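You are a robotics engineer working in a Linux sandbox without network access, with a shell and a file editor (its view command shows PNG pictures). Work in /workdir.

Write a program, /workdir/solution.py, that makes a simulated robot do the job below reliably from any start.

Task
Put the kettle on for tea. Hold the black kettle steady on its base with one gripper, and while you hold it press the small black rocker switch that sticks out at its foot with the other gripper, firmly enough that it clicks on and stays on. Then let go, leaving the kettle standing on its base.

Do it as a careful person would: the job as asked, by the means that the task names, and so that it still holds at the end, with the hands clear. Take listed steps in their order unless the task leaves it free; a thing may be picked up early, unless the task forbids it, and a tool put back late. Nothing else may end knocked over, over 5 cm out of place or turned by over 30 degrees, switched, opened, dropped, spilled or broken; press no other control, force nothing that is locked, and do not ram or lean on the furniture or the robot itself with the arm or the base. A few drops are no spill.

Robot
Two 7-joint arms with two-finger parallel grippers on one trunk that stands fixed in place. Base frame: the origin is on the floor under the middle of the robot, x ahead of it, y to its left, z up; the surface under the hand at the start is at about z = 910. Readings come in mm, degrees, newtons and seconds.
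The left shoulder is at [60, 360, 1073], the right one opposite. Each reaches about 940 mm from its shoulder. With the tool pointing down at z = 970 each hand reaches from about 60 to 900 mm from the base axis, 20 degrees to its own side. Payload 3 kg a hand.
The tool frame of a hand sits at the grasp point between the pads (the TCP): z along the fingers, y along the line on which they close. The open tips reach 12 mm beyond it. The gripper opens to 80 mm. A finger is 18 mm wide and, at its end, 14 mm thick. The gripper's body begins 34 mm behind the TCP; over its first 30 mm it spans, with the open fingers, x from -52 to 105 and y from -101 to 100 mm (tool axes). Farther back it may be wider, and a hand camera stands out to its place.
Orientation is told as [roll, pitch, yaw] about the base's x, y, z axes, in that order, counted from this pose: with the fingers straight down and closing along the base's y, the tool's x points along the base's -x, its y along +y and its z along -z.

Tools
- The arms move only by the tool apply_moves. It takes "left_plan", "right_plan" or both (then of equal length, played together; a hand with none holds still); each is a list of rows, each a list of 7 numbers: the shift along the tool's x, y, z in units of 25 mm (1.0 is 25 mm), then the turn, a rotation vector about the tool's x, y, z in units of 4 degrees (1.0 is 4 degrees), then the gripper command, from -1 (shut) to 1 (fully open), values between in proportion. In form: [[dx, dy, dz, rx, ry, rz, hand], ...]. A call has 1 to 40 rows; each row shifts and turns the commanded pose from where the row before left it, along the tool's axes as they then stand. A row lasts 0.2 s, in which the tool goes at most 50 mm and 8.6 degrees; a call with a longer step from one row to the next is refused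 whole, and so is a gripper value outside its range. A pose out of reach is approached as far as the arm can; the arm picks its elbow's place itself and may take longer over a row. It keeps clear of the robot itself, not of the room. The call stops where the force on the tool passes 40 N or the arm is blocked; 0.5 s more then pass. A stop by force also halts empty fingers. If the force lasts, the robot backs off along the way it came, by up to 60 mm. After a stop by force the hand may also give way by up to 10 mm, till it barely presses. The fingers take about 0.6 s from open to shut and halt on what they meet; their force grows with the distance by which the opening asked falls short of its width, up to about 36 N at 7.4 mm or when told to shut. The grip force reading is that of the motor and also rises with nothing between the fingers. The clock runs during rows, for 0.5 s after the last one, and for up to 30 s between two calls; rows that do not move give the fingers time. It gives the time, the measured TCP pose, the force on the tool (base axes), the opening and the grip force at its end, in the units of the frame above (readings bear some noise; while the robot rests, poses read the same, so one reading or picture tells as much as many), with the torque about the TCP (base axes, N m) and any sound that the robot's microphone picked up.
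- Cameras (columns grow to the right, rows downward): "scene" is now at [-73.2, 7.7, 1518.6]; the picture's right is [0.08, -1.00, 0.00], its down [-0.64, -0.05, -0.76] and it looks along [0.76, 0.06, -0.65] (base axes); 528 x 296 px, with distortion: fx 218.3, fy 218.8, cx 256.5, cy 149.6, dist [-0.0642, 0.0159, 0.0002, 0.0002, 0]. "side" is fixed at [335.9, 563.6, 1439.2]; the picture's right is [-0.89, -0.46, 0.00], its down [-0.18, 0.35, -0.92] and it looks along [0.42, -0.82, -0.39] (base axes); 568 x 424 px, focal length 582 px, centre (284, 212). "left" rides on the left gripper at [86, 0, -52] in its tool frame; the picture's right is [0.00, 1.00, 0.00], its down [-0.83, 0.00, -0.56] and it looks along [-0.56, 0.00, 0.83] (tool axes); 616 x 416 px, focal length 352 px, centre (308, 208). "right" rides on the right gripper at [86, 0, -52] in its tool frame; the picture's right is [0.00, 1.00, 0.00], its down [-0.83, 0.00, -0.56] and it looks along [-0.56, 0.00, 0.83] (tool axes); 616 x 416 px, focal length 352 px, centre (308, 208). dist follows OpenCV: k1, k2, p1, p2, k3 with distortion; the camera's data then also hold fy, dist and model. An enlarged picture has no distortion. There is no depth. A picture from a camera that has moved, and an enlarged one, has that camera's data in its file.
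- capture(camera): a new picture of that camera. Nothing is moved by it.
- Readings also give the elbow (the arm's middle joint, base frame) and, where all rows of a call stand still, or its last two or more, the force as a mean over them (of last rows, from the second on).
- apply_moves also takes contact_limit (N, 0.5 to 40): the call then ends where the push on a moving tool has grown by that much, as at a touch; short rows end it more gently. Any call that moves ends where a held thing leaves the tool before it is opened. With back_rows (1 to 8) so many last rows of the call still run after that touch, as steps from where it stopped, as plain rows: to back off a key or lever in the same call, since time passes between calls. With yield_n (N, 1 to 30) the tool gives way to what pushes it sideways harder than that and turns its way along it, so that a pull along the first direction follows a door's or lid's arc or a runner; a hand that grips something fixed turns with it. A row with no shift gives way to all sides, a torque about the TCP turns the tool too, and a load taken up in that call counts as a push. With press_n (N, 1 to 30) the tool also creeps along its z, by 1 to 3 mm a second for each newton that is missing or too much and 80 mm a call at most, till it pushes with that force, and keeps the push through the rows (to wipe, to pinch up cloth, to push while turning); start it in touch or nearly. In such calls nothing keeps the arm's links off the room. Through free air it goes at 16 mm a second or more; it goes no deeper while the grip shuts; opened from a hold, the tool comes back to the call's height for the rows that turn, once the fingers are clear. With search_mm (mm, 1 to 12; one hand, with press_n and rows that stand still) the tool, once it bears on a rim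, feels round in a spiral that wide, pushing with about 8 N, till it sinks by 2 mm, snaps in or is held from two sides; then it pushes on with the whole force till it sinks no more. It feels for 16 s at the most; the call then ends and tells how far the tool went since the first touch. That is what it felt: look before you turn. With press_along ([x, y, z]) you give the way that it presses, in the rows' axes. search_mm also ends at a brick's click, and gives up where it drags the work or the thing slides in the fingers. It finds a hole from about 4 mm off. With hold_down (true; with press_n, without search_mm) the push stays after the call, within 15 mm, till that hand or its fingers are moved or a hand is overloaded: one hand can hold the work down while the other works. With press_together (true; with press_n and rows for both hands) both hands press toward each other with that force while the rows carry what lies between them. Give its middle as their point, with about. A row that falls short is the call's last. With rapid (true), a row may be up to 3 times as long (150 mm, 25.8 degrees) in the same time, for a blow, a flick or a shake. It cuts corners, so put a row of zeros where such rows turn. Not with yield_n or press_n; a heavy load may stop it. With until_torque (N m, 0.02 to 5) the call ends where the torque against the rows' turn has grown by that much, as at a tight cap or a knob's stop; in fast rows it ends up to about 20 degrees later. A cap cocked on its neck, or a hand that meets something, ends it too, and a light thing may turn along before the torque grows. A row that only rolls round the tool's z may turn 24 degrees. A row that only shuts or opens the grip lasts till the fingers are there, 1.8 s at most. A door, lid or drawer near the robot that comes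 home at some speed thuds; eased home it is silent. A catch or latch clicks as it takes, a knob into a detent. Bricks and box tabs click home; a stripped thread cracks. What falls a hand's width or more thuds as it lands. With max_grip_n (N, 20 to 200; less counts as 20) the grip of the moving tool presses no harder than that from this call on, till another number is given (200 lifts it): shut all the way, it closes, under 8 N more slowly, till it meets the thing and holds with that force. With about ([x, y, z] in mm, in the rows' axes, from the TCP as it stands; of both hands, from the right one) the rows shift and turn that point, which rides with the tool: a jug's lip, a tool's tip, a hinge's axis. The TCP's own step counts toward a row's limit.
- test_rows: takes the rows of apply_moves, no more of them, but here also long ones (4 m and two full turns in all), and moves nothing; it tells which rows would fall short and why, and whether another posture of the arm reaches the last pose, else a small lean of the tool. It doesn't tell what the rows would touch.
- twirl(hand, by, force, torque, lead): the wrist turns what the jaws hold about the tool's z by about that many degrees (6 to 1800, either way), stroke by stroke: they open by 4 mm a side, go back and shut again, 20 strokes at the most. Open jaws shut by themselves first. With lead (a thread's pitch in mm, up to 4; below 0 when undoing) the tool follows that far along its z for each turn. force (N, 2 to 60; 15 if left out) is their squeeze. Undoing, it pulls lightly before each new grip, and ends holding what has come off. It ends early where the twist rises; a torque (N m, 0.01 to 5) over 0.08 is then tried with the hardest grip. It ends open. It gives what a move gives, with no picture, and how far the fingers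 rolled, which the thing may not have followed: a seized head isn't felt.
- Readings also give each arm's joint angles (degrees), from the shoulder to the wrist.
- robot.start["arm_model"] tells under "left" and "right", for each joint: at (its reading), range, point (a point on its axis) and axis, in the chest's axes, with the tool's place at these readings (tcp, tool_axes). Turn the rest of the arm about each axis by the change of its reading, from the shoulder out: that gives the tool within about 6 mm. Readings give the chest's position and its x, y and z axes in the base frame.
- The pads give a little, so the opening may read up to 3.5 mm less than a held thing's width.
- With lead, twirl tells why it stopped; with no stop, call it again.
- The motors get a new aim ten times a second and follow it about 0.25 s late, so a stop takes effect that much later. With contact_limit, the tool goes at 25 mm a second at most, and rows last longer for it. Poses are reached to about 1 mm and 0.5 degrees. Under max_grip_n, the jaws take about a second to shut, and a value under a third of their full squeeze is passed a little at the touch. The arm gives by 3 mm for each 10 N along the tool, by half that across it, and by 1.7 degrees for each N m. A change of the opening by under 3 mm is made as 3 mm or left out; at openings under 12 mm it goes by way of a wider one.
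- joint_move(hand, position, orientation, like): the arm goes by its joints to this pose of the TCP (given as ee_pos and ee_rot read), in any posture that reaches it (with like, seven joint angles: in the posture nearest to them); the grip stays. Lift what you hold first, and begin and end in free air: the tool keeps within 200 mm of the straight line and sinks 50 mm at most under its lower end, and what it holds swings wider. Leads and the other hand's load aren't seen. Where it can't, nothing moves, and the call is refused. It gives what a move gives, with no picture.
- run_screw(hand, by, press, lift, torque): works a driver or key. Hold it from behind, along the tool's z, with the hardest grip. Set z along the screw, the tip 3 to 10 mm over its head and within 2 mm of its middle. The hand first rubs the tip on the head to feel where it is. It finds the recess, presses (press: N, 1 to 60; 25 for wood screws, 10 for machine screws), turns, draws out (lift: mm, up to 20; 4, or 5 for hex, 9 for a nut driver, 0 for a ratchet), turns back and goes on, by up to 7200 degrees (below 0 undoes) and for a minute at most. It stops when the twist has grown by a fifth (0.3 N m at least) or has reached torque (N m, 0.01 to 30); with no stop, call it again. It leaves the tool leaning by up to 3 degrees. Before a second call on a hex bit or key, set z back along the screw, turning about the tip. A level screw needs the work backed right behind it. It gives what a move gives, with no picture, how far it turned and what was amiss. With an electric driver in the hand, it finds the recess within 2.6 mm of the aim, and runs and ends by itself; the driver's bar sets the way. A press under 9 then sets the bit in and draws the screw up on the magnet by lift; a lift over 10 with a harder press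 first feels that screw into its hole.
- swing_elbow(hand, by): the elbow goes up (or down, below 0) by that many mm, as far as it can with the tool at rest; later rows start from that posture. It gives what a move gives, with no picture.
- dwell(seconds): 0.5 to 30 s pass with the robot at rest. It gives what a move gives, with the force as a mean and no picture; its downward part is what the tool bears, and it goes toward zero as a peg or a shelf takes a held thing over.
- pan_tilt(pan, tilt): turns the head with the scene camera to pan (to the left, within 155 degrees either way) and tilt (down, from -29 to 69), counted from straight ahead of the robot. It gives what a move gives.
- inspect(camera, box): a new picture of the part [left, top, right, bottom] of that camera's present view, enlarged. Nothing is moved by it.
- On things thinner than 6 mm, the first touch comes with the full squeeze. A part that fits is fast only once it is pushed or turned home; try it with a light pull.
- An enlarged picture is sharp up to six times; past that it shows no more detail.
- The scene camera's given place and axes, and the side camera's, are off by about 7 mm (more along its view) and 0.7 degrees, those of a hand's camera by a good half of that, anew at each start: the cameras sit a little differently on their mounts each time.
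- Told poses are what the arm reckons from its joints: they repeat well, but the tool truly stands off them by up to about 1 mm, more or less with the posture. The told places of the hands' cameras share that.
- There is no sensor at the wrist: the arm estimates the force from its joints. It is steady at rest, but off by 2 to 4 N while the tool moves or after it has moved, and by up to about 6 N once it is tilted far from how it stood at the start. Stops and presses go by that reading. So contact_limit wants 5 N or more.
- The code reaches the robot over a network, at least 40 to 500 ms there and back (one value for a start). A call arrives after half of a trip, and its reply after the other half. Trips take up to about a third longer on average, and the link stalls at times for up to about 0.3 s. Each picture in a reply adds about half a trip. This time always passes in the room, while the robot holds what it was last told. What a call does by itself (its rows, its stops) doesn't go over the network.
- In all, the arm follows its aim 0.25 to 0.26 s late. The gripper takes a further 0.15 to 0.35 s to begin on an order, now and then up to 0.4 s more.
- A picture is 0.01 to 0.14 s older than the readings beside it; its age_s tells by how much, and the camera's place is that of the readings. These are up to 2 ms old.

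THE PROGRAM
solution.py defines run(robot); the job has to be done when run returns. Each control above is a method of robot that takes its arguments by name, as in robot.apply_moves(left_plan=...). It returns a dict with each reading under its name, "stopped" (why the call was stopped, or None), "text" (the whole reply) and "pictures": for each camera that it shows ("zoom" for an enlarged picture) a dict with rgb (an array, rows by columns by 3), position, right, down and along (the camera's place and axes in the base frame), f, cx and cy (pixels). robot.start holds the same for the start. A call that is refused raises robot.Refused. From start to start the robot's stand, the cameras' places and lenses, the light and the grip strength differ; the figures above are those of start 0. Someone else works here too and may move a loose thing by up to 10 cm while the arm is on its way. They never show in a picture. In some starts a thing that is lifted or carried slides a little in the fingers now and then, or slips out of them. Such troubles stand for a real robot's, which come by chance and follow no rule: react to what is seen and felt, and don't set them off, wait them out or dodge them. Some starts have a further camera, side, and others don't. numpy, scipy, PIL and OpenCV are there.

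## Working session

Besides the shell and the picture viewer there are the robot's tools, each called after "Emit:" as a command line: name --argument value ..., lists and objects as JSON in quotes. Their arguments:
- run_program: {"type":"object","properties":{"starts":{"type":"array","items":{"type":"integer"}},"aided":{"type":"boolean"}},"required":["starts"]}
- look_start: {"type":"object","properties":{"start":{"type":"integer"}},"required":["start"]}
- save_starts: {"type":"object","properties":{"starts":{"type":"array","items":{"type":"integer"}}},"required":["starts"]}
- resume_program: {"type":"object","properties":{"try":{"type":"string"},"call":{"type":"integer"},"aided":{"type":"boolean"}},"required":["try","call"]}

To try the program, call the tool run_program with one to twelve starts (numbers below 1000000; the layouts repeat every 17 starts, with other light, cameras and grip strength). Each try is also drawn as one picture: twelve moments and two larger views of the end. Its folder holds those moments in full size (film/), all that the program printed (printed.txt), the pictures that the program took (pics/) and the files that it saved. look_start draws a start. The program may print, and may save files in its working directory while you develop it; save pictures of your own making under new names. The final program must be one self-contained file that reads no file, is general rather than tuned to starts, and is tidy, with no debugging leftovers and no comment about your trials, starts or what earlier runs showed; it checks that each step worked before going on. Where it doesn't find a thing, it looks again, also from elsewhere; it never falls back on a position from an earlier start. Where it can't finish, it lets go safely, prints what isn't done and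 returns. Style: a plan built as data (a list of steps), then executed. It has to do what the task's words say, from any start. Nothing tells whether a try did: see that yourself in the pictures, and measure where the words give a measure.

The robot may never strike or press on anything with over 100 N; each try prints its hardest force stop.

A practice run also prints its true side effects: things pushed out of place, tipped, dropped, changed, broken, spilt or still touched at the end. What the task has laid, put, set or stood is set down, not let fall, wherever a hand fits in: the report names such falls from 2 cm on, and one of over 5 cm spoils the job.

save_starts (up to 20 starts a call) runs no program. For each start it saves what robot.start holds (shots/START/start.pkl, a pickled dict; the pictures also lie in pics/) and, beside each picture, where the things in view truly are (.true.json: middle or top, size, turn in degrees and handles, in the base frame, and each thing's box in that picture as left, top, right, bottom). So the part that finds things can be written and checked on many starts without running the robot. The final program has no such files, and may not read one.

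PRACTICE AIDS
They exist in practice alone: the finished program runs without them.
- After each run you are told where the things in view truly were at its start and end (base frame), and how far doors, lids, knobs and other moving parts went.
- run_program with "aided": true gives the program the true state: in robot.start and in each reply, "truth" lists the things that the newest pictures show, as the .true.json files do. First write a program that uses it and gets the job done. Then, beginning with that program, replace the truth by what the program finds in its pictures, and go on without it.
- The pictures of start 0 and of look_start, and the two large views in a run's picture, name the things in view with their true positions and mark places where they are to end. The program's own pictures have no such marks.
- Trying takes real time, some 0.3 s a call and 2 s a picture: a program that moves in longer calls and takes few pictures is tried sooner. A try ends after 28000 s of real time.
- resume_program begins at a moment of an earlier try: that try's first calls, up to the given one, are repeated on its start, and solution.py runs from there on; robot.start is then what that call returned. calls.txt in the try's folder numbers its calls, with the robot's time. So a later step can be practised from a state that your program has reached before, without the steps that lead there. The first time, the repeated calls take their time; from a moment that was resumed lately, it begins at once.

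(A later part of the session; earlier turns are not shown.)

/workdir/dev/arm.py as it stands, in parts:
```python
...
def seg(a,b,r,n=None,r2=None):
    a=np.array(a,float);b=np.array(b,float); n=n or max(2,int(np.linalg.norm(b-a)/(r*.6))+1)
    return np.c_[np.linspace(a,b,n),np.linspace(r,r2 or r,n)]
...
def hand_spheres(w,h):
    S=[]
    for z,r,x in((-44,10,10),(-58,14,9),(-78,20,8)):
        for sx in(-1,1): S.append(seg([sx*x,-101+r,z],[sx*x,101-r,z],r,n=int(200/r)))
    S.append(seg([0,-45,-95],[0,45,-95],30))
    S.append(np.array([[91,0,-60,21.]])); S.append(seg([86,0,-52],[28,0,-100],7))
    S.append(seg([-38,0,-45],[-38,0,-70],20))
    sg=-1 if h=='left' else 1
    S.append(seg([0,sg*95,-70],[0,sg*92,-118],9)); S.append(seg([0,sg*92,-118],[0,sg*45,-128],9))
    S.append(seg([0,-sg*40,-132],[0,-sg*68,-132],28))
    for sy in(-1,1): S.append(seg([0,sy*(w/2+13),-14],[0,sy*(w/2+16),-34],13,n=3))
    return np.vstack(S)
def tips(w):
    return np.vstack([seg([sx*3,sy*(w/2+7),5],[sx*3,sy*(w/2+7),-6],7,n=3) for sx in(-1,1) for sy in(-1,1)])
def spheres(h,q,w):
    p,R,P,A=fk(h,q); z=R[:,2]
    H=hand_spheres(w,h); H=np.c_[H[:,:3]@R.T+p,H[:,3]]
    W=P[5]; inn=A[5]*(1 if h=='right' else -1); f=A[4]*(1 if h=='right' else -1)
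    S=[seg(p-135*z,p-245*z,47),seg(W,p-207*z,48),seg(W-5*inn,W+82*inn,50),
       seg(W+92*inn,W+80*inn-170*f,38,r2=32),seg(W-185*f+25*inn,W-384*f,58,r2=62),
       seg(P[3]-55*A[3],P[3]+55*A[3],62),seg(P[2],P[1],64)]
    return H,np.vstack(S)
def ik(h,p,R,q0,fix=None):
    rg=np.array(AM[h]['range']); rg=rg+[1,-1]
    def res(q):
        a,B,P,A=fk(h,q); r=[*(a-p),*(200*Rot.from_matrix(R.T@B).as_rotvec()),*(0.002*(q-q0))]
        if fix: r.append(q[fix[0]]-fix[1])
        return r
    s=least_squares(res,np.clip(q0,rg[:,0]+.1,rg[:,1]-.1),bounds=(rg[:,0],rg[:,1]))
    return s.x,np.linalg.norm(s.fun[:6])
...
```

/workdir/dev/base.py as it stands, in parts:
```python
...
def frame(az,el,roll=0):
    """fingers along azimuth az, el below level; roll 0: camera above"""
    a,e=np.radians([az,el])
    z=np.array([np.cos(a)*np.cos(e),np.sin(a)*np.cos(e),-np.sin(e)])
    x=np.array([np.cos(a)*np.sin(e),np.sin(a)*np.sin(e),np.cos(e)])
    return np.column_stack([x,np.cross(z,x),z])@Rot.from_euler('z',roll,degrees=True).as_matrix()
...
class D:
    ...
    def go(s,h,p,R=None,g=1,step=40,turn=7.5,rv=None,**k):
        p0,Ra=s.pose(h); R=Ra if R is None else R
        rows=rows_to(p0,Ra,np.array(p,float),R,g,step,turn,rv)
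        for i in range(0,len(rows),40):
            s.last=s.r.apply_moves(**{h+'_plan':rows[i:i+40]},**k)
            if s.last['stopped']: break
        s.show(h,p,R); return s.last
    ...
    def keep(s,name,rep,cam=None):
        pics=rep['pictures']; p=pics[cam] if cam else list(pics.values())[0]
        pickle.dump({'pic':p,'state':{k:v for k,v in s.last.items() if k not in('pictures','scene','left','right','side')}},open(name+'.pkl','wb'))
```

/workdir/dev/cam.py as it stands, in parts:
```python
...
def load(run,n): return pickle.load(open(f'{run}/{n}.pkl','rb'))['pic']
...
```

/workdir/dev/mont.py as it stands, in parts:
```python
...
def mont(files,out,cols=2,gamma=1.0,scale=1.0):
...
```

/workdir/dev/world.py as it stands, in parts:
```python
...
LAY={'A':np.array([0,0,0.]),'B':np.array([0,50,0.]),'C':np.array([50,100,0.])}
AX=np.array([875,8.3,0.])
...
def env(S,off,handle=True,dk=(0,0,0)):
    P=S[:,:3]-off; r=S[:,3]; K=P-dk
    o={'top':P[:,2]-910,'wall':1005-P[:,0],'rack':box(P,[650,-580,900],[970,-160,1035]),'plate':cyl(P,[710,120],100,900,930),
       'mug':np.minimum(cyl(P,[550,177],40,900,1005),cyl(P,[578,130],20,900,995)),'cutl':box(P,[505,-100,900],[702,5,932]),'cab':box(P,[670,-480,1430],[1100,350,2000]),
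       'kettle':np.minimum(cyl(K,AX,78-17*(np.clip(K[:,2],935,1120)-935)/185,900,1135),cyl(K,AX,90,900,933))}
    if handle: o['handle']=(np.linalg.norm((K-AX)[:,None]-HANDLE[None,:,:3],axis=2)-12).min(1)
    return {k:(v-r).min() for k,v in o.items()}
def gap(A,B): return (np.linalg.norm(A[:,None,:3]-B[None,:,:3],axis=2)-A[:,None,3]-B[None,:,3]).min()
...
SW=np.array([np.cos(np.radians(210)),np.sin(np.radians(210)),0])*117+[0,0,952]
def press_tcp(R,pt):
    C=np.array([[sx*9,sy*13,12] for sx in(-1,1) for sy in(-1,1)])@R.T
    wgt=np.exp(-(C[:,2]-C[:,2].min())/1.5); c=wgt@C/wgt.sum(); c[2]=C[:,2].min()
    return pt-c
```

Emit:
resume_program --try "runs/004_start1" --call 14

```text
start 1: the program ran to its end; ended at 23 s after 3 calls; force stops 0; side effects: kettle is still touched; picture: runs/005_start1/film.png
truly, at the start (base frame, mm): kettle middle [925.0, 76.0, 1024.0], turned -90.0 degrees; kettle switch middle [828.0, 52.0, 948.0], turned to 0.0 degrees (shut 0.0, open 14.0); dirty mug middle [610.0, 260.0, 957.0], turned -60.0 degrees; folded tea towel middle [615.0, -350.0, 918.0], turned -90.0 degrees; dish cloth middle [617.0, -123.0, 911.0], its own corners [[548.0, -20.0, 913.0], [542.0, -217.0, 911.0], [680.0, -224.0, 911.0], [687.0, -27.0, 911.0]], 100% lying open; dirty dinner plate middle [685.0, 460.0, 922.0], turned -90.0 degrees; dish rack middle [860.0, -270.0, 973.0], turned -90.0 degrees; dirty spoon middle [655.0, 20.0, 919.0], turned -5.0 degrees; dirty side plate middle [760.0, 220.0, 920.0], turned -90.0 degrees; dirty fork middle [655.0, 80.0, 921.0], turned -15.0 degrees
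truly, at the end (base frame, mm): kettle middle [926.0, 74.0, 1024.0], turned -89.0 degrees; kettle switch middle [830.0, 48.0, 948.0], turned to 0.0 degrees (shut 0.0, open 14.0); kettle lid middle [926.0, 102.0, 1125.0], turned to -0.0 degrees (shut 0.0, open 82.0); dirty mug middle [610.0, 260.0, 957.0], turned -60.0 degrees; dirty fork middle [655.0, 80.0, 921.0], turned -15.0 degrees; dirty side plate middle [760.0, 220.0, 920.0], turned -90.0 degrees; kettle base middle [925.0, 108.0, 921.0], turned -90.0 degrees; dirty spoon middle [655.0, 20.0, 919.0], turned -5.0 degrees; dish rack middle [860.0, -270.0, 973.0], turned -90.0 degrees; kettle base cord middle [1011.0, 232.0, 943.0]; kettle base plug middle [1038.0, 280.0, 1075.0], turned -90.0 degrees; dirty dinner plate middle [685.0, 460.0, 922.0], turned -90.0 degrees; dish cloth middle [617.0, -123.0, 911.0], its own corners [[548.0, -20.0, 913.0], [542.0, -217.0, 911.0], [680.0, -224.0, 911.0], [687.0, -27.0, 911.0]], 100% lying open
truly, parts that move: kettle switch turns from 0 (shut) to 14 (open) degrees: 0 at the start, 0 to 0 on the way, 0 at the end; kettle lid turns from 0 (shut) to 82 (open) degrees: -0 at the start, -0 to -0 on the way, -0 at the end
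left t 23.0 [674.9, 166.9, 1089.6]  q [-1.4, 5.0, 12.9, 127.1, -50.3, 0.3, 49.1] elb [168.0, 344.0, 1381.1] F [1.4, 0.6, 1.3] w 79.9 None
every row is in reach
left hand would fall short: row 5 (row 5: the arm would meet the other arm; short by 19.0 mm and 2.0 degrees; no clear posture reaches the last pose from here; it does with the tool turned by [-12.0, 3.0, -8.0] degrees about the base axes)
every row is in reach
```

```bash
cd /workdir; cat dev/base.py > solution.py; cat >> solution.py <<'EOF'
seen={}
def kettle(rep):
    t=rep['truth']; t=t['things'] if isinstance(t,dict) else t
    for o in t:
        n=o['name']; c=np.array(o['centre'])
        if n in seen and np.linalg.norm(seen[n]-c)>6 and 'mug' not in n: print('MOVED',n,seen[n],c,o.get('yaw'))
        seen[n]=c
    k=[o for o in t if o['name']=='kettle'][0]; a=np.radians(k['yaw'])
    return np.array([k['centre'][0]-31.5*np.cos(a),k['centre'][1]-31.5*np.sin(a),0]),k['yaw']
def pol(a,r,z=0): return np.array([r*np.cos(np.radians(a)),r*np.sin(np.radians(a)),z])
class D2(D):
    def show(s,*a): pass
    def snap(s,name,cam,box=None):
        r=s.r.capture(camera=cam) if box is None else s.r.inspect(camera=cam,box=box)
        s.last=dict(s.last,truth=r['truth']); s.keep(name,r); return r
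def run(robot):
    seen.clear(); d=D2(robot)
    K,yaw=kettle(robot.start)
    d.go('left',[450,300,1200]); d.go('right',[450,-300,1200])
    robot.pan_tilt(pan=0,tilt=28); d.snap('h0','scene'); K,yaw=kettle(d.snap('h1','scene',[176,103,336,193]))
    Rr=frame(36,37); G=K+pol(yaw,124.5,1076)
    d.go('right',[450,-300,1200],frame(0,90),rv=np.radians([0,0,-179.9]))
    d.go('left',K+[-270,130,1110],frame(-25,45,180)); K,yaw=kettle(d.snap('l0','left'))
    d.go('left',K+[-250,0,1090],frame(-5,42,180)); K,yaw=kettle(d.snap('l1','left'))
    d.go('left',K+[-250,60,1090],frame(-12,42,180))
    G=K+pol(yaw,124.5,1076)
    d.go('right',G-Rr[:,2]*170,Rr)
    d.go('right',G-Rr[:,2]*70,Rr,g=.3); d.snap('r0','right')
    K,yaw=kettle(d.snap('l2','left')); G=K+pol(yaw,124.5,1076)
    d.go('right',G-Rr[:,2]*70,Rr,g=.3)
    d.go('right',G,Rr,g=.3,step=10,contact_limit=8)
    d.last=robot.apply_moves(right_plan=[[0,0,0,0,0,0,-1]]*2,max_grip_n=30)
    kettle(d.snap('l3','left')); print(d.last['right_joint angles'],d.last['right_grip_width'])
    d.last=robot.apply_moves(right_plan=[[0,0,0,0,0,0,.3]]*2)
    d.go('right',G-Rr[:,2]*100,Rr,g=.3,step=15)
EOF
```

```text
(no output)
```

Emit:
run_program --starts '[0,2,3,4,5,8]' --aided true

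```text
start 0: the program ran to its end; ended at 33 s after 21 calls; force stops 0; side effects: none; picture: runs/006_start0/film.png
truly, at the start (base frame, mm): kettle middle [875.0, -23.0, 1024.0], turned -90.0 degrees; kettle switch middle [778.0, -47.0, 948.0], turned to 0.0 degrees (shut 0.0, open 14.0); dirty mug middle [560.0, 160.0, 957.0], turned -60.0 degrees; dish cloth middle [568.0, -223.0, 911.0], its own corners [[498.0, -120.0, 913.0], [492.0, -316.0, 911.0], [630.0, -324.0, 911.0], [637.0, -127.0, 911.0]], 100% lying open; folded tea towel middle [565.0, -450.0, 918.0], turned -90.0 degrees; dirty dinner plate middle [635.0, 360.0, 922.0], turned -90.0 degrees; dirty side plate middle [710.0, 120.0, 920.0], turned -90.0 degrees; dirty spoon middle [605.0, -80.0, 919.0], turned -5.0 degrees; kettle lid middle [876.0, 5.0, 1125.0], turned to -0.0 degrees (shut 0.0, open 82.0); dish rack middle [810.0, -370.0, 973.0], turned -90.0 degrees; dirty fork middle [605.0, -20.0, 921.0], turned -15.0 degrees
truly, at the end (base frame, mm): kettle middle [876.0, -25.0, 1024.0], turned -89.0 degrees; kettle switch middle [780.0, -52.0, 948.0], turned to 0.0 degrees (shut 0.0, open 14.0); kettle lid middle [875.0, 3.0, 1125.0], turned to -0.0 degrees (shut 0.0, open 82.0); dirty mug middle [560.0, 160.0, 957.0], turned -60.0 degrees; dirty fork middle [605.0, -20.0, 921.0], turned -15.0 degrees; dirty side plate middle [710.0, 120.0, 920.0], turned -90.0 degrees; dirty spoon middle [605.0, -80.0, 919.0], turned -5.0 degrees; dish rack middle [810.0, -370.0, 973.0], turned -90.0 degrees; kettle base middle [875.0, 8.0, 921.0], turned -90.0 degrees; dish cloth middle [568.0, -223.0, 911.0], its own corners [[498.0, -120.0, 913.0], [492.0, -316.0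, 911.0], [630.0, -324.0, 911.0], [637.0, -127.0, 911.0]], 100% lying open; dirty dinner plate middle [635.0, 360.0, 922.0], turned -90.0 degrees; kettle base plug middle [988.0, 180.0, 1075.0], turned -90.0 degrees; kettle base cord middle [961.0, 132.0, 943.0]; dirty mug middle [850.0, 320.0, 957.0], turned -130.0 degrees; folded tea towel middle [565.0, -450.0, 918.0], turned -90.0 degrees
truly, parts that move: kettle switch turns from 0 (shut) to 14 (open) degrees: 0 at the start, 0 to 0 on the way, 0 at the end; kettle lid turns from 0 (shut) to 82 (open) degrees: -0 at the start, -0 to -0 on the way, -0 at the end
[156.5, -56.5, -124.5, 77.6, -47.0, 16.8, -181.6] 23.9

start 2: the program ran to its end; ended at 39 s after 21 calls; force stops 0; side effects: none; picture: runs/006_start2/film.png
truly, at the start (base frame, mm): kettle middle [875.0, 26.0, 1024.0], turned -90.0 degrees; kettle switch middle [778.0, 2.0, 948.0], turned to 0.0 degrees (shut 0.0, open 14.0); dirty mug middle [560.0, 210.0, 957.0], turned -60.0 degrees; dish cloth middle [567.0, -173.0, 911.0], its own corners [[498.0, -70.0, 913.0], [492.0, -267.0, 911.0], [630.0, -274.0, 911.0], [637.0, -77.0, 911.0]], 100% lying open; folded tea towel middle [565.0, -400.0, 918.0], turned -90.0 degrees; dirty fork middle [605.0, 30.0, 921.0], turned -15.0 degrees; dirty side plate middle [710.0, 170.0, 920.0], turned -90.0 degrees
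truly, at the end (base frame, mm): kettle middle [876.0, 24.0, 1024.0], turned -88.0 degrees; kettle switch middle [780.0, -2.0, 948.0], turned to 0.0 degrees (shut 0.0, open 14.0); kettle lid middle [875.0, 52.0, 1125.0], turned to -0.0 degrees (shut 0.0, open 82.0); dirty mug middle [560.0, 210.0, 957.0], turned -60.0 degrees; dirty fork middle [605.0, 30.0, 921.0], turned -15.0 degrees; dirty side plate middle [710.0, 170.0, 920.0], turned -90.0 degrees; dirty spoon middle [605.0, -30.0, 919.0], turned -5.0 degrees; dish rack middle [810.0, -320.0, 973.0], turned -90.0 degrees; kettle base middle [875.0, 58.0, 921.0], turned -90.0 degrees; dish cloth middle [567.0, -173.0, 911.0], its own corners [[498.0, -70.0, 913.0], [492.0, -267.0, 911.0], [630.0, -274.0, 911.0], [637.0, -77.0, 911.0]], 100% lying open; dirty dinner plate middle [635.0, 410.0, 922.0], turned -90.0 degrees; kettle base plug middle [988.0, 230.0, 1075.0], turned -90.0 degrees; kettle base cord middle [961.0, 182.0, 943.0]; dirty mug middle [850.0, 370.0, 957.0], turned -130.0 degrees; folded tea towel middle [565.0, -400.0, 918.0], turned -90.0 degrees
truly, parts that move: kettle switch turns from 0 (shut) to 14 (open) degrees: 0 at the start, 0 to 0 on the way, 0 at the end; kettle lid turns from 0 (shut) to 82 (open) degrees: -0 at the start, -0 to -0 on the way, -0 at the end
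[161.2, -61.0, -121.8, 71.3, -57.7, 20.9, -173.0] 24.6

start 3: the program ran to its end; ended at 33 s after 21 calls; force stops 0; side effects: none; picture: runs/006_start3/film.png
truly, at the start (base frame, mm): kettle middle [875.0, -23.0, 1024.0], turned -90.0 degrees; kettle switch middle [778.0, -47.0, 948.0], turned to 0.0 degrees (shut 0.0, open 14.0); dirty mug middle [560.0, 160.0, 957.0], turned -60.0 degrees; dirty dinner plate middle [635.0, 360.0, 922.0], turned -90.0 degrees; dish cloth middle [568.0, -223.0, 911.0], its own corners [[498.0, -120.0, 913.0], [492.0, -316.0, 911.0], [630.0, -324.0, 911.0], [637.0, -127.0, 911.0]], 100% lying open; dirty side plate middle [710.0, 120.0, 920.0], turned -90.0 degrees; folded tea towel middle [565.0, -450.0, 918.0], turned -90.0 degrees; kettle lid middle [876.0, 5.0, 1125.0], turned to -0.0 degrees (shut 0.0, open 82.0); dirty mug middle [850.0, 320.0, 957.0], turned -130.0 degrees; kettle base plug middle [988.0, 180.0, 1075.0], turned -90.0 degrees; dirty cereal bowl middle [770.0, 500.0, 944.0], turned -90.0 degrees; dish rack middle [810.0, -370.0, 973.0], turned -90.0 degrees; dirty spoon middle [605.0, -80.0, 919.0], turned -5.0 degrees
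truly, at the end (base frame, mm): kettle middle [875.0, -25.0, 1024.0], turned -89.0 degrees; kettle switch middle [779.0, -50.0, 948.0], turned to 0.0 degrees (shut 0.0, open 14.0); kettle lid middle [875.0, 3.0, 1125.0], turned to -0.0 degrees (shut 0.0, open 82.0); dirty mug middle [560.0, 160.0, 957.0], turned -60.0 degrees; dirty fork middle [605.0, -20.0, 921.0], turned -15.0 degrees; dirty side plate middle [710.0, 120.0, 920.0], turned -90.0 degrees; dirty spoon middle [605.0, -80.0, 919.0], turned -5.0 degrees; dish rack middle [810.0, -370.0, 973.0], turned -90.0 degrees; kettle base middle [875.0, 8.0, 921.0], turned -90.0 degrees; dirty dinner plate middle [635.0, 360.0, 922.0], turned -90.0 degrees; dish cloth middle [568.0, -223.0, 911.0], its own corners [[498.0, -120.0, 913.0], [492.0, -316.0, 911.0], [630.0, -324.0, 911.0], [637.0, -127.0, 911.0]], 100% lying open; kettle base plug middle [988.0, 180.0, 1075.0], turned -90.0 degrees; kettle base cord middle [961.0, 132.0, 943.0]; dirty mug middle [850.0, 320.0, 957.0], turned -130.0 degrees; folded tea towel middle [565.0, -450.0, 918.0], turned -90.0 degrees
truly, parts that move: kettle switch turns from 0 (shut) to 14 (open) degrees: 0 at the start, 0 to 0 on the way, 0 at the end; kettle lid turns from 0 (shut) to 82 (open) degrees: -0 at the start, -0 to -0 on the way, -0 at the end
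[156.7, -56.3, -124.9, 77.7, -47.0, 16.6, -181.3] 24.4

start 4: the program ran to its end; ended at 36 s after 21 calls; force stops 0; side effects: none; picture: runs/006_start4/film.png
truly, at the start (base frame, mm): kettle middle [925.0, 76.0, 1024.0], turned -90.0 degrees; kettle switch middle [828.0, 52.0, 948.0], turned to 0.0 degrees (shut 0.0, open 14.0); folded tea towel middle [615.0, -350.0, 918.0], turned -90.0 degrees; dish cloth middle [617.0, -123.0, 911.0], its own corners [[548.0, -20.0, 913.0], [542.0, -217.0, 911.0], [680.0, -224.0, 911.0], [687.0, -27.0, 911.0]], 100% lying open; dish rack middle [860.0, -270.0, 973.0], turned -90.0 degrees; dirty mug middle [610.0, 260.0, 957.0], turned -60.0 degrees; dirty spoon middle [655.0, 20.0, 919.0], turned -5.0 degrees
truly, at the end (base frame, mm): kettle middle [926.0, 74.0, 1024.0], turned -89.0 degrees; kettle switch middle [830.0, 48.0, 948.0], turned to 0.0 degrees (shut 0.0, open 14.0); kettle lid middle [926.0, 102.0, 1125.0], turned to -0.0 degrees (shut 0.0, open 82.0); dirty mug middle [610.0, 260.0, 957.0], turned -60.0 degrees; dirty fork middle [655.0, 80.0, 921.0], turned -15.0 degrees; dirty side plate middle [760.0, 220.0, 920.0], turned -90.0 degrees; dirty spoon middle [655.0, 20.0, 919.0], turned -5.0 degrees; dish rack middle [860.0, -270.0, 973.0], turned -90.0 degrees; kettle base middle [925.0, 108.0, 921.0], turned -90.0 degrees; dish cloth middle [617.0, -123.0, 911.0], its own corners [[548.0, -20.0, 913.0], [542.0, -217.0, 911.0], [680.0, -224.0, 911.0], [687.0, -27.0, 911.0]], 100% lying open; dirty dinner plate middle [685.0, 460.0, 922.0], turned -90.0 degrees; kettle base plug middle [1038.0, 280.0, 1075.0], turned -90.0 degrees; kettle base cord middle [1011.0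, 232.0, 943.0]; dirty mug middle [900.0, 420.0, 957.0], turned -130.0 degrees; folded tea towel middle [615.0, -350.0, 918.0], turned -90.0 degrees
truly, parts that move: kettle switch turns from 0 (shut) to 14 (open) degrees: 0 at the start, 0 to 0 on the way, 0 at the end; kettle lid turns from 0 (shut) to 82 (open) degrees: -0 at the start, -0 to -0 on the way, -0 at the end
[10.1, 69.1, 30.9, 34.1, -15.3, 29.0, -198.3] 24.5

start 5: the program ran to its end; ended at 33 s after 21 calls; force stops 0; side effects: none; picture: runs/006_start5/film.png
truly, at the start (base frame, mm): kettle middle [875.0, 26.0, 1024.0], turned -90.0 degrees; kettle switch middle [778.0, 2.0, 948.0], turned to 0.0 degrees (shut 0.0, open 14.0); dirty mug middle [560.0, 210.0, 957.0], turned -60.0 degrees; kettle lid middle [876.0, 54.0, 1125.0], turned to -0.0 degrees (shut 0.0, open 82.0); dirty side plate middle [710.0, 170.0, 920.0], turned -90.0 degrees; dish cloth middle [567.0, -173.0, 911.0], its own corners [[498.0, -70.0, 913.0], [492.0, -267.0, 911.0], [630.0, -274.0, 911.0], [637.0, -77.0, 911.0]], 100% lying open; dirty fork middle [605.0, 30.0, 921.0], turned -15.0 degrees; dirty dinner plate middle [635.0, 410.0, 922.0], turned -90.0 degrees; dirty spoon middle [605.0, -30.0, 919.0], turned -5.0 degrees; kettle base plug middle [988.0, 230.0, 1075.0], turned -90.0 degrees; dirty mug middle [850.0, 370.0, 957.0], turned -130.0 degrees; folded tea towel middle [565.0, -400.0, 918.0], turned -90.0 degrees; kettle base middle [875.0, 58.0, 921.0], turned -90.0 degrees
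truly, at the end (base frame, mm): kettle middle [876.0, 24.0, 1024.0], turned -88.0 degrees; kettle switch middle [780.0, -4.0, 948.0], turned to 0.0 degrees (shut 0.0, open 14.0); kettle lid middle [875.0, 52.0, 1125.0], turned to -0.0 degrees (shut 0.0, open 82.0); dirty mug middle [560.0, 210.0, 957.0], turned -60.0 degrees; dirty fork middle [605.0, 30.0, 921.0], turned -15.0 degrees; dirty side plate middle [710.0, 170.0, 920.0], turned -90.0 degrees; dirty spoon middle [605.0, -30.0, 919.0], turned -5.0 degrees; dish rack middle [810.0, -320.0, 973.0], turned -90.0 degrees; kettle base middle [875.0, 58.0, 921.0], turned -90.0 degrees; dish cloth middle [567.0, -173.0, 911.0], its own corners [[498.0, -70.0, 913.0], [492.0, -267.0, 911.0], [630.0, -274.0, 911.0], [637.0, -77.0, 911.0]], 100% lying open; dirty dinner plate middle [635.0, 410.0, 922.0], turned -90.0 degrees; kettle base plug middle [988.0, 230.0, 1075.0], turned -90.0 degrees; kettle base cord middle [961.0, 182.0, 943.0]; folded tea towel middle [565.0, -400.0, 918.0], turned -90.0 degrees
truly, parts that move: kettle switch turns from 0 (shut) to 14 (open) degrees: 0 at the start, 0 to 0 on the way, 0 at the end; kettle lid turns from 0 (shut) to 82 (open) degrees: -0 at the start, -0 to -0 on the way, -0 at the end
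[163.9, -57.1, -128.2, 72.6, -48.5, 17.6, -176.5] 24.2

start 8: the program ran to its end; ended at 32 s after 21 calls; force stops 0; side effects: none; picture: runs/006_start8/film.png
truly, at the start (base frame, mm): kettle middle [875.0, 26.0, 1024.0], turned -90.0 degrees; kettle switch middle [778.0, 2.0, 948.0], turned to 0.0 degrees (shut 0.0, open 14.0); dirty mug middle [560.0, 210.0, 957.0], turned -60.0 degrees; dish cloth middle [567.0, -173.0, 911.0], its own corners [[498.0, -70.0, 913.0], [492.0, -267.0, 911.0], [630.0, -274.0, 911.0], [637.0, -77.0, 911.0]], 100% lying open; dirty spoon middle [605.0, -30.0, 919.0], turned -5.0 degrees; folded tea towel middle [565.0, -400.0, 918.0], turned -90.0 degrees; dirty fork middle [605.0, 30.0, 921.0], turned -15.0 degrees; dirty dinner plate middle [635.0, 410.0, 922.0], turned -90.0 degrees; dirty side plate middle [710.0, 170.0, 920.0], turned -90.0 degrees
truly, at the end (base frame, mm): kettle middle [876.0, 24.0, 1024.0], turned -88.0 degrees; kettle switch middle [780.0, -3.0, 948.0], turned to 0.0 degrees (shut 0.0, open 14.0); kettle lid middle [876.0, 52.0, 1125.0], turned to -0.0 degrees (shut 0.0, open 82.0); dirty mug middle [560.0, 210.0, 957.0], turned -60.0 degrees; dirty fork middle [605.0, 30.0, 921.0], turned -15.0 degrees; dirty side plate middle [710.0, 170.0, 920.0], turned -90.0 degrees; dirty spoon middle [605.0, -30.0, 919.0], turned -5.0 degrees; dish rack middle [810.0, -320.0, 973.0], turned -90.0 degrees; kettle base middle [875.0, 58.0, 921.0], turned -90.0 degrees; dish cloth middle [567.0, -173.0, 911.0], its own corners [[498.0, -70.0, 913.0], [492.0, -267.0, 911.0], [630.0, -274.0, 911.0], [637.0, -77.0, 911.0]], 100% lying open; dirty dinner plate middle [635.0, 410.0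, 922.0], turned -90.0 degrees; kettle base plug middle [988.0, 230.0, 1075.0], turned -90.0 degrees; kettle base cord middle [961.0, 182.0, 943.0]; dirty mug middle [850.0, 370.0, 957.0], turned -130.0 degrees; folded tea towel middle [565.0, -400.0, 918.0], turned -90.0 degrees
truly, parts that move: kettle switch turns from 0 (shut) to 14 (open) degrees: 0 at the start, 0 to 0 on the way, 0 at the end; kettle lid turns from 0 (shut) to 82 (open) degrees: -0 at the start, -0 to -0 on the way, -0 at the end
[163.7, -57.2, -127.9, 72.6, -48.7, 17.5, -176.7] 23.7
```

```bash
cd /workdir; cat > dev/search3.py <<'EOF'
import sys; sys.path.insert(0,'dev')
from world import *
np.set_printoptions(linewidth=200,suppress=True)
def right(L,az,el,q5,z=1077):
    off=LAY[L]; q,e=ik('right',AX+off+[0,-122.5,z],frame(az,el),np.array([10,60,30,50,q5,25,-195.]),fix=(4,q5))
    S=np.vstack(spheres('right',q,24)); c=env(S,off,False)
    return q,e,S,c
def left(L,R,d,q5):
    off=LAY[L]; q,e=ik('left',press_tcp(R,AX+off+SW)+d,R,np.array([25,40,0,85,q5,25,10.]),fix=(4,q5)); H,A=spheres('left',q,0)
    return q,H,A,env(np.vstack([H,A]),off)
if __name__=='__main__':
  for L,az,el,q5 in (('C',36,37,-15),('C',42,35,-35),('C',45,33,-50),('A',36,37,-20),('A',36,37,-47),('A',46,40,-45),('A',52,42,-60),('B',46,40,-45),('B',52,42,-60)):
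    q,e,S,c=right(L,az,el,q5); print(L,az,el,q.round(),'e %.1f rack %.0f kettle %.0f'%(e,c['rack'],c['kettle']))
    for laz,lel in((-12,58),(-5,62),(-5,66)):
        R=frame(laz,lel,180); o=[]
        for d in([0,0,-9],[0,0,0],[0,0,15],[-15,30,20],[-25,60,30],[-50,90,50],[-40,0,25]):
            ql,H,A,cl=left(L,R,np.array(d),-10); k=min(cl,key=cl.get)
            o.append('%3.0f/%3.0f %s %2.0f'%(gap(H,S),gap(A,S),k[:3],cl[k]))
        print('   ',laz,lel,' | '.join(o))
EOF
python3 dev/search3.py
```

```text
C 36 37 [  11.   71.   31.   31.  -15.   31. -198.] e 0.0 rack 20 kettle 30
    -12 58  33/ 24 cut  8 |  24/ 23 rac 14 |  11/ 22 rac 14 |  30/ 51 ket 23 |  41/ 79 ket 30 |  57/105 mug 43 |   7/ 19 rac 14
    -5 62  31/ 11 rac  9 |  22/ 10 rac  9 |   9/  9 rac 10 |  29/ 38 ket 18 |  36/ 67 ket 25 |  47/ 96 ket 55 |   5/  7 rac 10
    -5 66  30/  9 rac  8 |  22/  5 rac  8 |   7/  0 rac 10 |  24/ 31 ket 13 |  33/ 56 ket 20 |  46/ 92 ket 50 |   5/  7 rac 10
C 42 35 [   7.   78.   57.   26.  -35.   35. -205.] e 0.7 rack 17 kettle 38
    -12 58  33/ 31 cut  8 |  25/ 29 rac 14 |  13/ 26 rac 14 |  37/ 57 ket 23 |  53/ 86 ket 30 |  73/122 mug 43 |  16/ 36 rac 14
    -5 62  32/ 19 rac  9 |  24/ 17 rac  9 |  11/ 13 rac 10 |  31/ 45 ket 18 |  38/ 73 ket 25 |  63/112 ket 55 |  10/ 23 rac 10
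    -5 66  28/ 10 rac  8 |  21/  8 rac  8 |   9/  6 rac 10 |  25/ 38 ket 13 |  33/ 66 ket 20 |  59/106 ket 50 |  10/ 23 rac 10
C 45 33 [   5.   82.   75.   25.  -50.   37. -208.] e 1.0 rack 15 kettle 39
    -12 58  34/ 32 cut  8 |  26/ 30 rac 14 |  15/ 28 rac 14 |  40/ 59 ket 23 |  53/ 88 ket 30 |  79/127 mug 43 |  19/ 45 rac 14
    -5 62  32/ 20 rac  9 |  25/ 18 rac  9 |  13/ 16 rac 10 |  29/ 47 ket 18 |  38/ 75 ket 25 |  65/116 ket 55 |  12/ 33 rac 10
    -5 66  25/ 11 rac  8 |  18/  9 rac  8 |   7/  8 rac 10 |  24/ 40 ket 13 |  32/ 69 ket 20 |  60/109 ket 50 |  12/ 32 rac 10
A 36 37 [ -16.   49.   43.   80.  -20.   12. -197.] e 0.0 rack 20 kettle 30
    -12 58  33/ 26 cut  8 |  24/ 25 rac 14 |  11/ 22 rac 14 |  30/ 51 ket 23 |  42/ 79 ket 30 |  58/108 mug 43 |   6/ 22 rac 14
    -5 62  31/ 14 rac  9 |  22/ 13 rac  9 |   9/  9 rac 10 |  29/ 39 ket 18 |  37/ 67 ket 25 |  48/ 98 ket 55 |   3/  9 rac 10
    -5 66  30/  9 rac  8 |  22/  5 rac  8 |   7/  0 rac 10 |  24/ 31 ket 13 |  33/ 61 ket 20 |  48/ 98 ket 50 |   4/  9 rac 10
A 36 37 [ -24.   57.   56.   77.  -47.   18. -181.] e 0.0 rack 20 kettle 30
    -12 58  33/ 30 cut  8 |  24/ 26 rac 14 |  11/ 22 rac 14 |  33/ 51 ket 23 |  53/ 79 ket 30 |  77/119 mug 43 |   3/ 45 rac 14
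    -5 62  31/ 18 rac  9 |  22/ 14 rac  9 |   9/  9 rac 10 |  29/ 39 ket 18 |  38/ 67 ket 25 |  61/107 ket 55 |  -2/ 35 rac 10
    -5 66  30/  9 rac  8 |  22/  5 rac  8 |   7/  0 rac 10 |  24/ 31 ket 13 |  33/ 61 ket 20 |  56/100 ket 50 |  -1/ 33 rac 10
A 46 40 [ -27.   64.   68.   73.  -45.   29. -197.] e 0.0 rack 22 kettle 39
    -12 58  38/ 35 cut  8 |  31/ 33 rac 14 |  19/ 30 rac 14 |  43/ 61 ket 23 |  58/ 89 ket 30 |  83/128 mug 43 |  33/ 58 rac 14
    -5 62  37/ 23 rac  9 |  29/ 21 rac  9 |  17/ 18 rac 10 |  36/ 48 ket 18 |  43/ 77 ket 25 |  69/116 ket 55 |  24/ 45 rac 10
    -5 66  30/ 14 rac  8 |  24/ 12 rac  8 |  14/ 10 rac 10 |  29/ 41 ket 13 |  37/ 69 ket 20 |  64/109 ket 50 |  22/ 40 rac 10
A 52 42 [ -28.   76.   83.   68.  -60.   43. -200.] e 0.0 rack 24 kettle 41
    -12 58  44/ 38 cut  8 |  37/ 36 rac 14 |  25/ 35 rac 14 |  49/ 65 ket 23 |  60/ 92 ket 30 |  85/132 mug 43 |  39/ 67 rac 14
    -5 62  37/ 26 rac  9 |  31/ 24 rac  9 |  21/ 23 rac 10 |  37/ 53 ket 18 |  44/ 80 ket 25 |  71/120 ket 55 |  34/ 55 rac 10
    -5 66  31/ 17 rac  8 |  24/ 15 rac  8 |  14/ 15 rac 10 |  30/ 45 ket 13 |  38/ 73 ket 20 |  66/113 ket 50 |  29/ 46 rac 10
B 46 40 [ -20.   65.   64.   68.  -45.   29. -194.] e 0.0 rack 22 kettle 39
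    -12 58  38/ 35 cut  8 |  31/ 33 rac 14 |  19/ 30 rac 14 |  43/ 61 ket 23 |  58/ 89 ket 30 |  83/128 mug 43 |  33/ 61 rac 14
    -5 62  37/ 23 rac  9 |  29/ 21 rac  9 |  17/ 18 rac 10 |  36/ 48 ket 18 |  43/ 77 ket 25 |  69/116 ket 55 |  24/ 49 rac 10
    -5 66  30/ 14 rac  8 |  24/ 12 rac  8 |  14/ 10 rac 10 |  29/ 41 ket 13 |  37/ 69 ket 20 |  64/109 ket 50 |  22/ 40 rac 10
B 52 42 [ -21.   76.   81.   62.  -60.   42. -198.] e 0.0 rack 24 kettle 41
    -12 58  44/ 38 cut  8 |  37/ 36 rac 14 |  25/ 35 rac 14 |  49/ 65 ket 23 |  60/ 92 ket 30 |  85/132 mug 43 |  39/ 67 rac 14
    -5 62  37/ 26 rac  9 |  31/ 24 rac  9 |  21/ 23 rac 10 |  37/ 53 ket 18 |  44/ 80 ket 25 |  71/120 ket 55 |  34/ 55 rac 10
    -5 66  31/ 17 rac  8 |  24/ 15 rac  8 |  14/ 15 rac 10 |  30/ 45 ket 13 |  38/ 73 ket 20 |  66/113 ket 50 |  29/ 46 rac 10
```

```bash
cd /workdir; cat > dev/search4.py <<'EOF'
from search3 import *
from scipy.optimize import minimize
Ss=[right('C',39,36,-24)[2]-[*LAY['C'],0],right('A',46,40,-45)[2]]
def ev(x,ds=([0,0,-9],[0,0,10])):
    R=frame(*x[:3]); o={}
    for d in ds:
      for L,S in zip('CA',Ss):
        off=LAY[L]; q,e=ik('left',press_tcp(R,AX+off+SW)+d,R,np.array([25,40,0,85,x[3],25,10.]),fix=(4,x[3]))
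        H=np.vstack(spheres('left',q,0)); H[:,:3]-=off
        for k,v in {**env(H,0),'gap':gap(H,S)-3}.items(): o[k]=min(o.get(k,999),v)
    return o
rng=np.random.default_rng(0)
for az in(-15,-25,-35,-45):
  for el in(54,58,62):
    b=max(((min(o.values()),ro,o) for ro in(180,172,164,156,148,140) for o in [ev([az,el,ro,0])]),key=lambda t:t[0])
    print(az,el,b[1],{k:round(v) for k,v in b[2].items() if v<35},flush=True)
EOF
cd dev; python3 search4.py
```

```text
-15 54 148 {'top': 33, 'rack': 11, 'plate': 24, 'cutl': 11, 'kettle': 14, 'gap': 8}
-15 58 172 {'top': 31, 'rack': 9, 'cutl': 9, 'kettle': 20, 'gap': 12}
-15 62 180 {'rack': 14, 'cutl': 15, 'kettle': 10, 'gap': 11}
-25 54 148 {'top': 33, 'rack': 15, 'plate': 24, 'cutl': 11, 'kettle': 13, 'gap': 13}
-25 58 156 {'rack': 12, 'plate': 33, 'cutl': 14, 'kettle': 14, 'gap': 13}
-25 62 164 {'rack': 10, 'cutl': 18, 'kettle': 14, 'gap': 10}
-35 54 148 {'top': 33, 'rack': 21, 'plate': 24, 'cutl': 11, 'kettle': 12, 'gap': 17}
-35 58 156 {'rack': 17, 'plate': 33, 'cutl': 14, 'kettle': 12, 'gap': 15}
-35 62 156 {'rack': 14, 'cutl': 21, 'kettle': 9, 'gap': 12}
-45 54 148 {'top': 33, 'rack': 27, 'plate': 24, 'cutl': 11, 'kettle': 7, 'gap': 21}
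-45 58 148 {'rack': 23, 'plate': 28, 'cutl': 18, 'kettle': 5, 'gap': 17}
-45 62 148 {'rack': 19, 'plate': 33, 'cutl': 24, 'kettle': 3, 'gap': 10}
```

```bash
cd /workdir; cat > dev/search5.py <<'EOF'
from search3 import *
from scipy.optimize import minimize
Ss=[right('C',38,36,-20)[2]-[*LAY['C'],0],right('A',42,40,-40)[2]]
def tcp1(R,pt,w):
    C=np.array([[sx*9,-w/2-sy,12] for sx in(-1,1) for sy in(0,13)])@R.T
    wgt=np.exp(-(C[:,2]-C[:,2].min())/1.5); c=wgt@C/wgt.sum(); c[2]=C[:,2].min()
    return pt-c
def ev(x,w,ds=([0,0,-9],[0,0,10]),q5=-10):
    R=frame(*x[:3]); o={}
    for d in ds:
      for L,S in zip('CA',Ss):
        off=LAY[L]; T=tcp1(R,AX+off+SW,w)+d; q,e=ik('left',T,R,np.array([25,40,0,85,q5,25,10.]),fix=(4,q5))
        t=tips(w); t=t[t[:,1]>0]; t=np.c_[t[:,:3]@R.T+T,t[:,3]]
        H=np.vstack([*spheres('left',q,w),t]); H[:,:3]-=off
        for k,v in {**env(H,0),'gap':gap(H,S)-3}.items(): o[k]=min(o.get(k,999),v)
    return o
if __name__=='__main__':
 for w in(80,):
  for az in(5,-5,-15,-25):
   for el in(58,64,70):
    b=max(((min(o.values()),ro,o) for ro in(180,170,160,150) for o in [ev([az,el,ro],w)]),key=lambda t:t[0])
    print(w,az,el,b[1],{k:round(v) for k,v in b[2].items() if v<45},flush=True)
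EOF
cd dev; python3 search5.py
```

```text
80 5 58 180 {'top': 30, 'plate': 15, 'cutl': 8, 'kettle': 6, 'gap': 30}
80 5 64 170 {'top': 28, 'plate': 8, 'cutl': 16, 'kettle': 6, 'gap': 15}
80 5 70 170 {'top': 29, 'plate': 9, 'cutl': 28, 'kettle': -1, 'gap': 3}
80 -5 58 170 {'top': 27, 'plate': 7, 'cutl': 5, 'kettle': 4, 'gap': 28}
80 -5 64 160 {'top': 22, 'plate': 2, 'cutl': 15, 'kettle': 4, 'gap': 12}
80 -5 70 160 {'top': 24, 'plate': 4, 'cutl': 27, 'kettle': -3, 'gap': 1}
80 -15 58 160 {'top': 19, 'plate': -1, 'cutl': 3, 'kettle': 0, 'gap': 25}
80 -15 64 150 {'top': 16, 'plate': -4, 'cutl': 15, 'kettle': 1, 'gap': 11}
80 -15 70 150 {'top': 19, 'plate': -1, 'cutl': 27, 'kettle': -4, 'gap': -1}
80 -25 58 150 {'top': 12, 'plate': -3, 'mug': 40, 'cutl': 3, 'kettle': -4, 'gap': 22}
80 -25 64 150 {'top': 16, 'plate': -3, 'cutl': 15, 'kettle': -9, 'gap': 15}
80 -25 70 150 {'top': 19, 'plate': 0, 'cutl': 27, 'kettle': -14, 'gap': 5}
```

```bash
cd /workdir; python3 - <<'EOF'
s=open('dev/arm.py').read()
s=s.replace("S.append(seg([-38,0,-45],[-38,0,-70],20))","S+=[seg([-46,y,-43],[-46,y,-76],7) for y in(-10,0,10)]")
open('dev/arm.py','w').write(s)
EOF
cd dev; cat > search6.py <<'EOF'
from search5 import *
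import world,search5
def tcp0(R,pt,w): return press_tcp(R,pt)
search5.tcp1=tcp0
search5.SW=np.array([np.cos(np.radians(210)),np.sin(np.radians(210)),0])*119+[0,0,952]
for az in(-12,-20,-28,-36,-44):
   for el in(58,62):
    b=max(((min(o.values()),ro,o) for ro in(180,174,168,162,156,150) for o in [ev([az,el,ro],0)]),key=lambda t:t[0])
    print(az,el,b[1],{k:round(v) for k,v in b[2].items() if v<45},flush=True)
EOF
python3 search6.py
```

```text
-12 58 174 {'top': 31, 'rack': 8, 'cutl': 9, 'kettle': 23, 'gap': 13}
-12 62 180 {'top': 35, 'rack': 12, 'cutl': 15, 'kettle': 16, 'gap': 11}
-20 58 168 {'top': 32, 'rack': 9, 'plate': 41, 'cutl': 10, 'kettle': 22, 'gap': 12}
-20 62 174 {'top': 35, 'rack': 11, 'cutl': 16, 'kettle': 12, 'gap': 10}
-28 58 156 {'top': 36, 'rack': 13, 'plate': 33, 'cutl': 14, 'kettle': 17, 'gap': 13}
-28 62 156 {'top': 36, 'rack': 10, 'plate': 37, 'cutl': 21, 'kettle': 14, 'gap': 9}
-36 58 150 {'top': 36, 'rack': 17, 'plate': 29, 'cutl': 17, 'kettle': 13, 'gap': 14}
-36 62 156 {'top': 36, 'rack': 14, 'plate': 37, 'cutl': 21, 'kettle': 9, 'gap': 10}
-44 58 150 {'top': 36, 'rack': 21, 'plate': 29, 'cutl': 17, 'kettle': 6, 'gap': 14}
-44 62 150 {'top': 36, 'rack': 18, 'plate': 34, 'cutl': 23, 'kettle': 4, 'gap': 11}
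```

```bash
cd /workdir; python3 - <<'EOF'
import sys; sys.path.insert(0,'dev')
from cam import *; from mont import mont
ims=[]
for s in (2,3,5,8):
    for n in('h1','l0','l1'):
        im=load(f'runs/006_start{s}',n)['rgb']; ims.append(im if n=='h1' else im[::-1,::-1].copy())
mont(ims,'view/a.png',3,1,.8)
EOF
```

```text
(no output)
```

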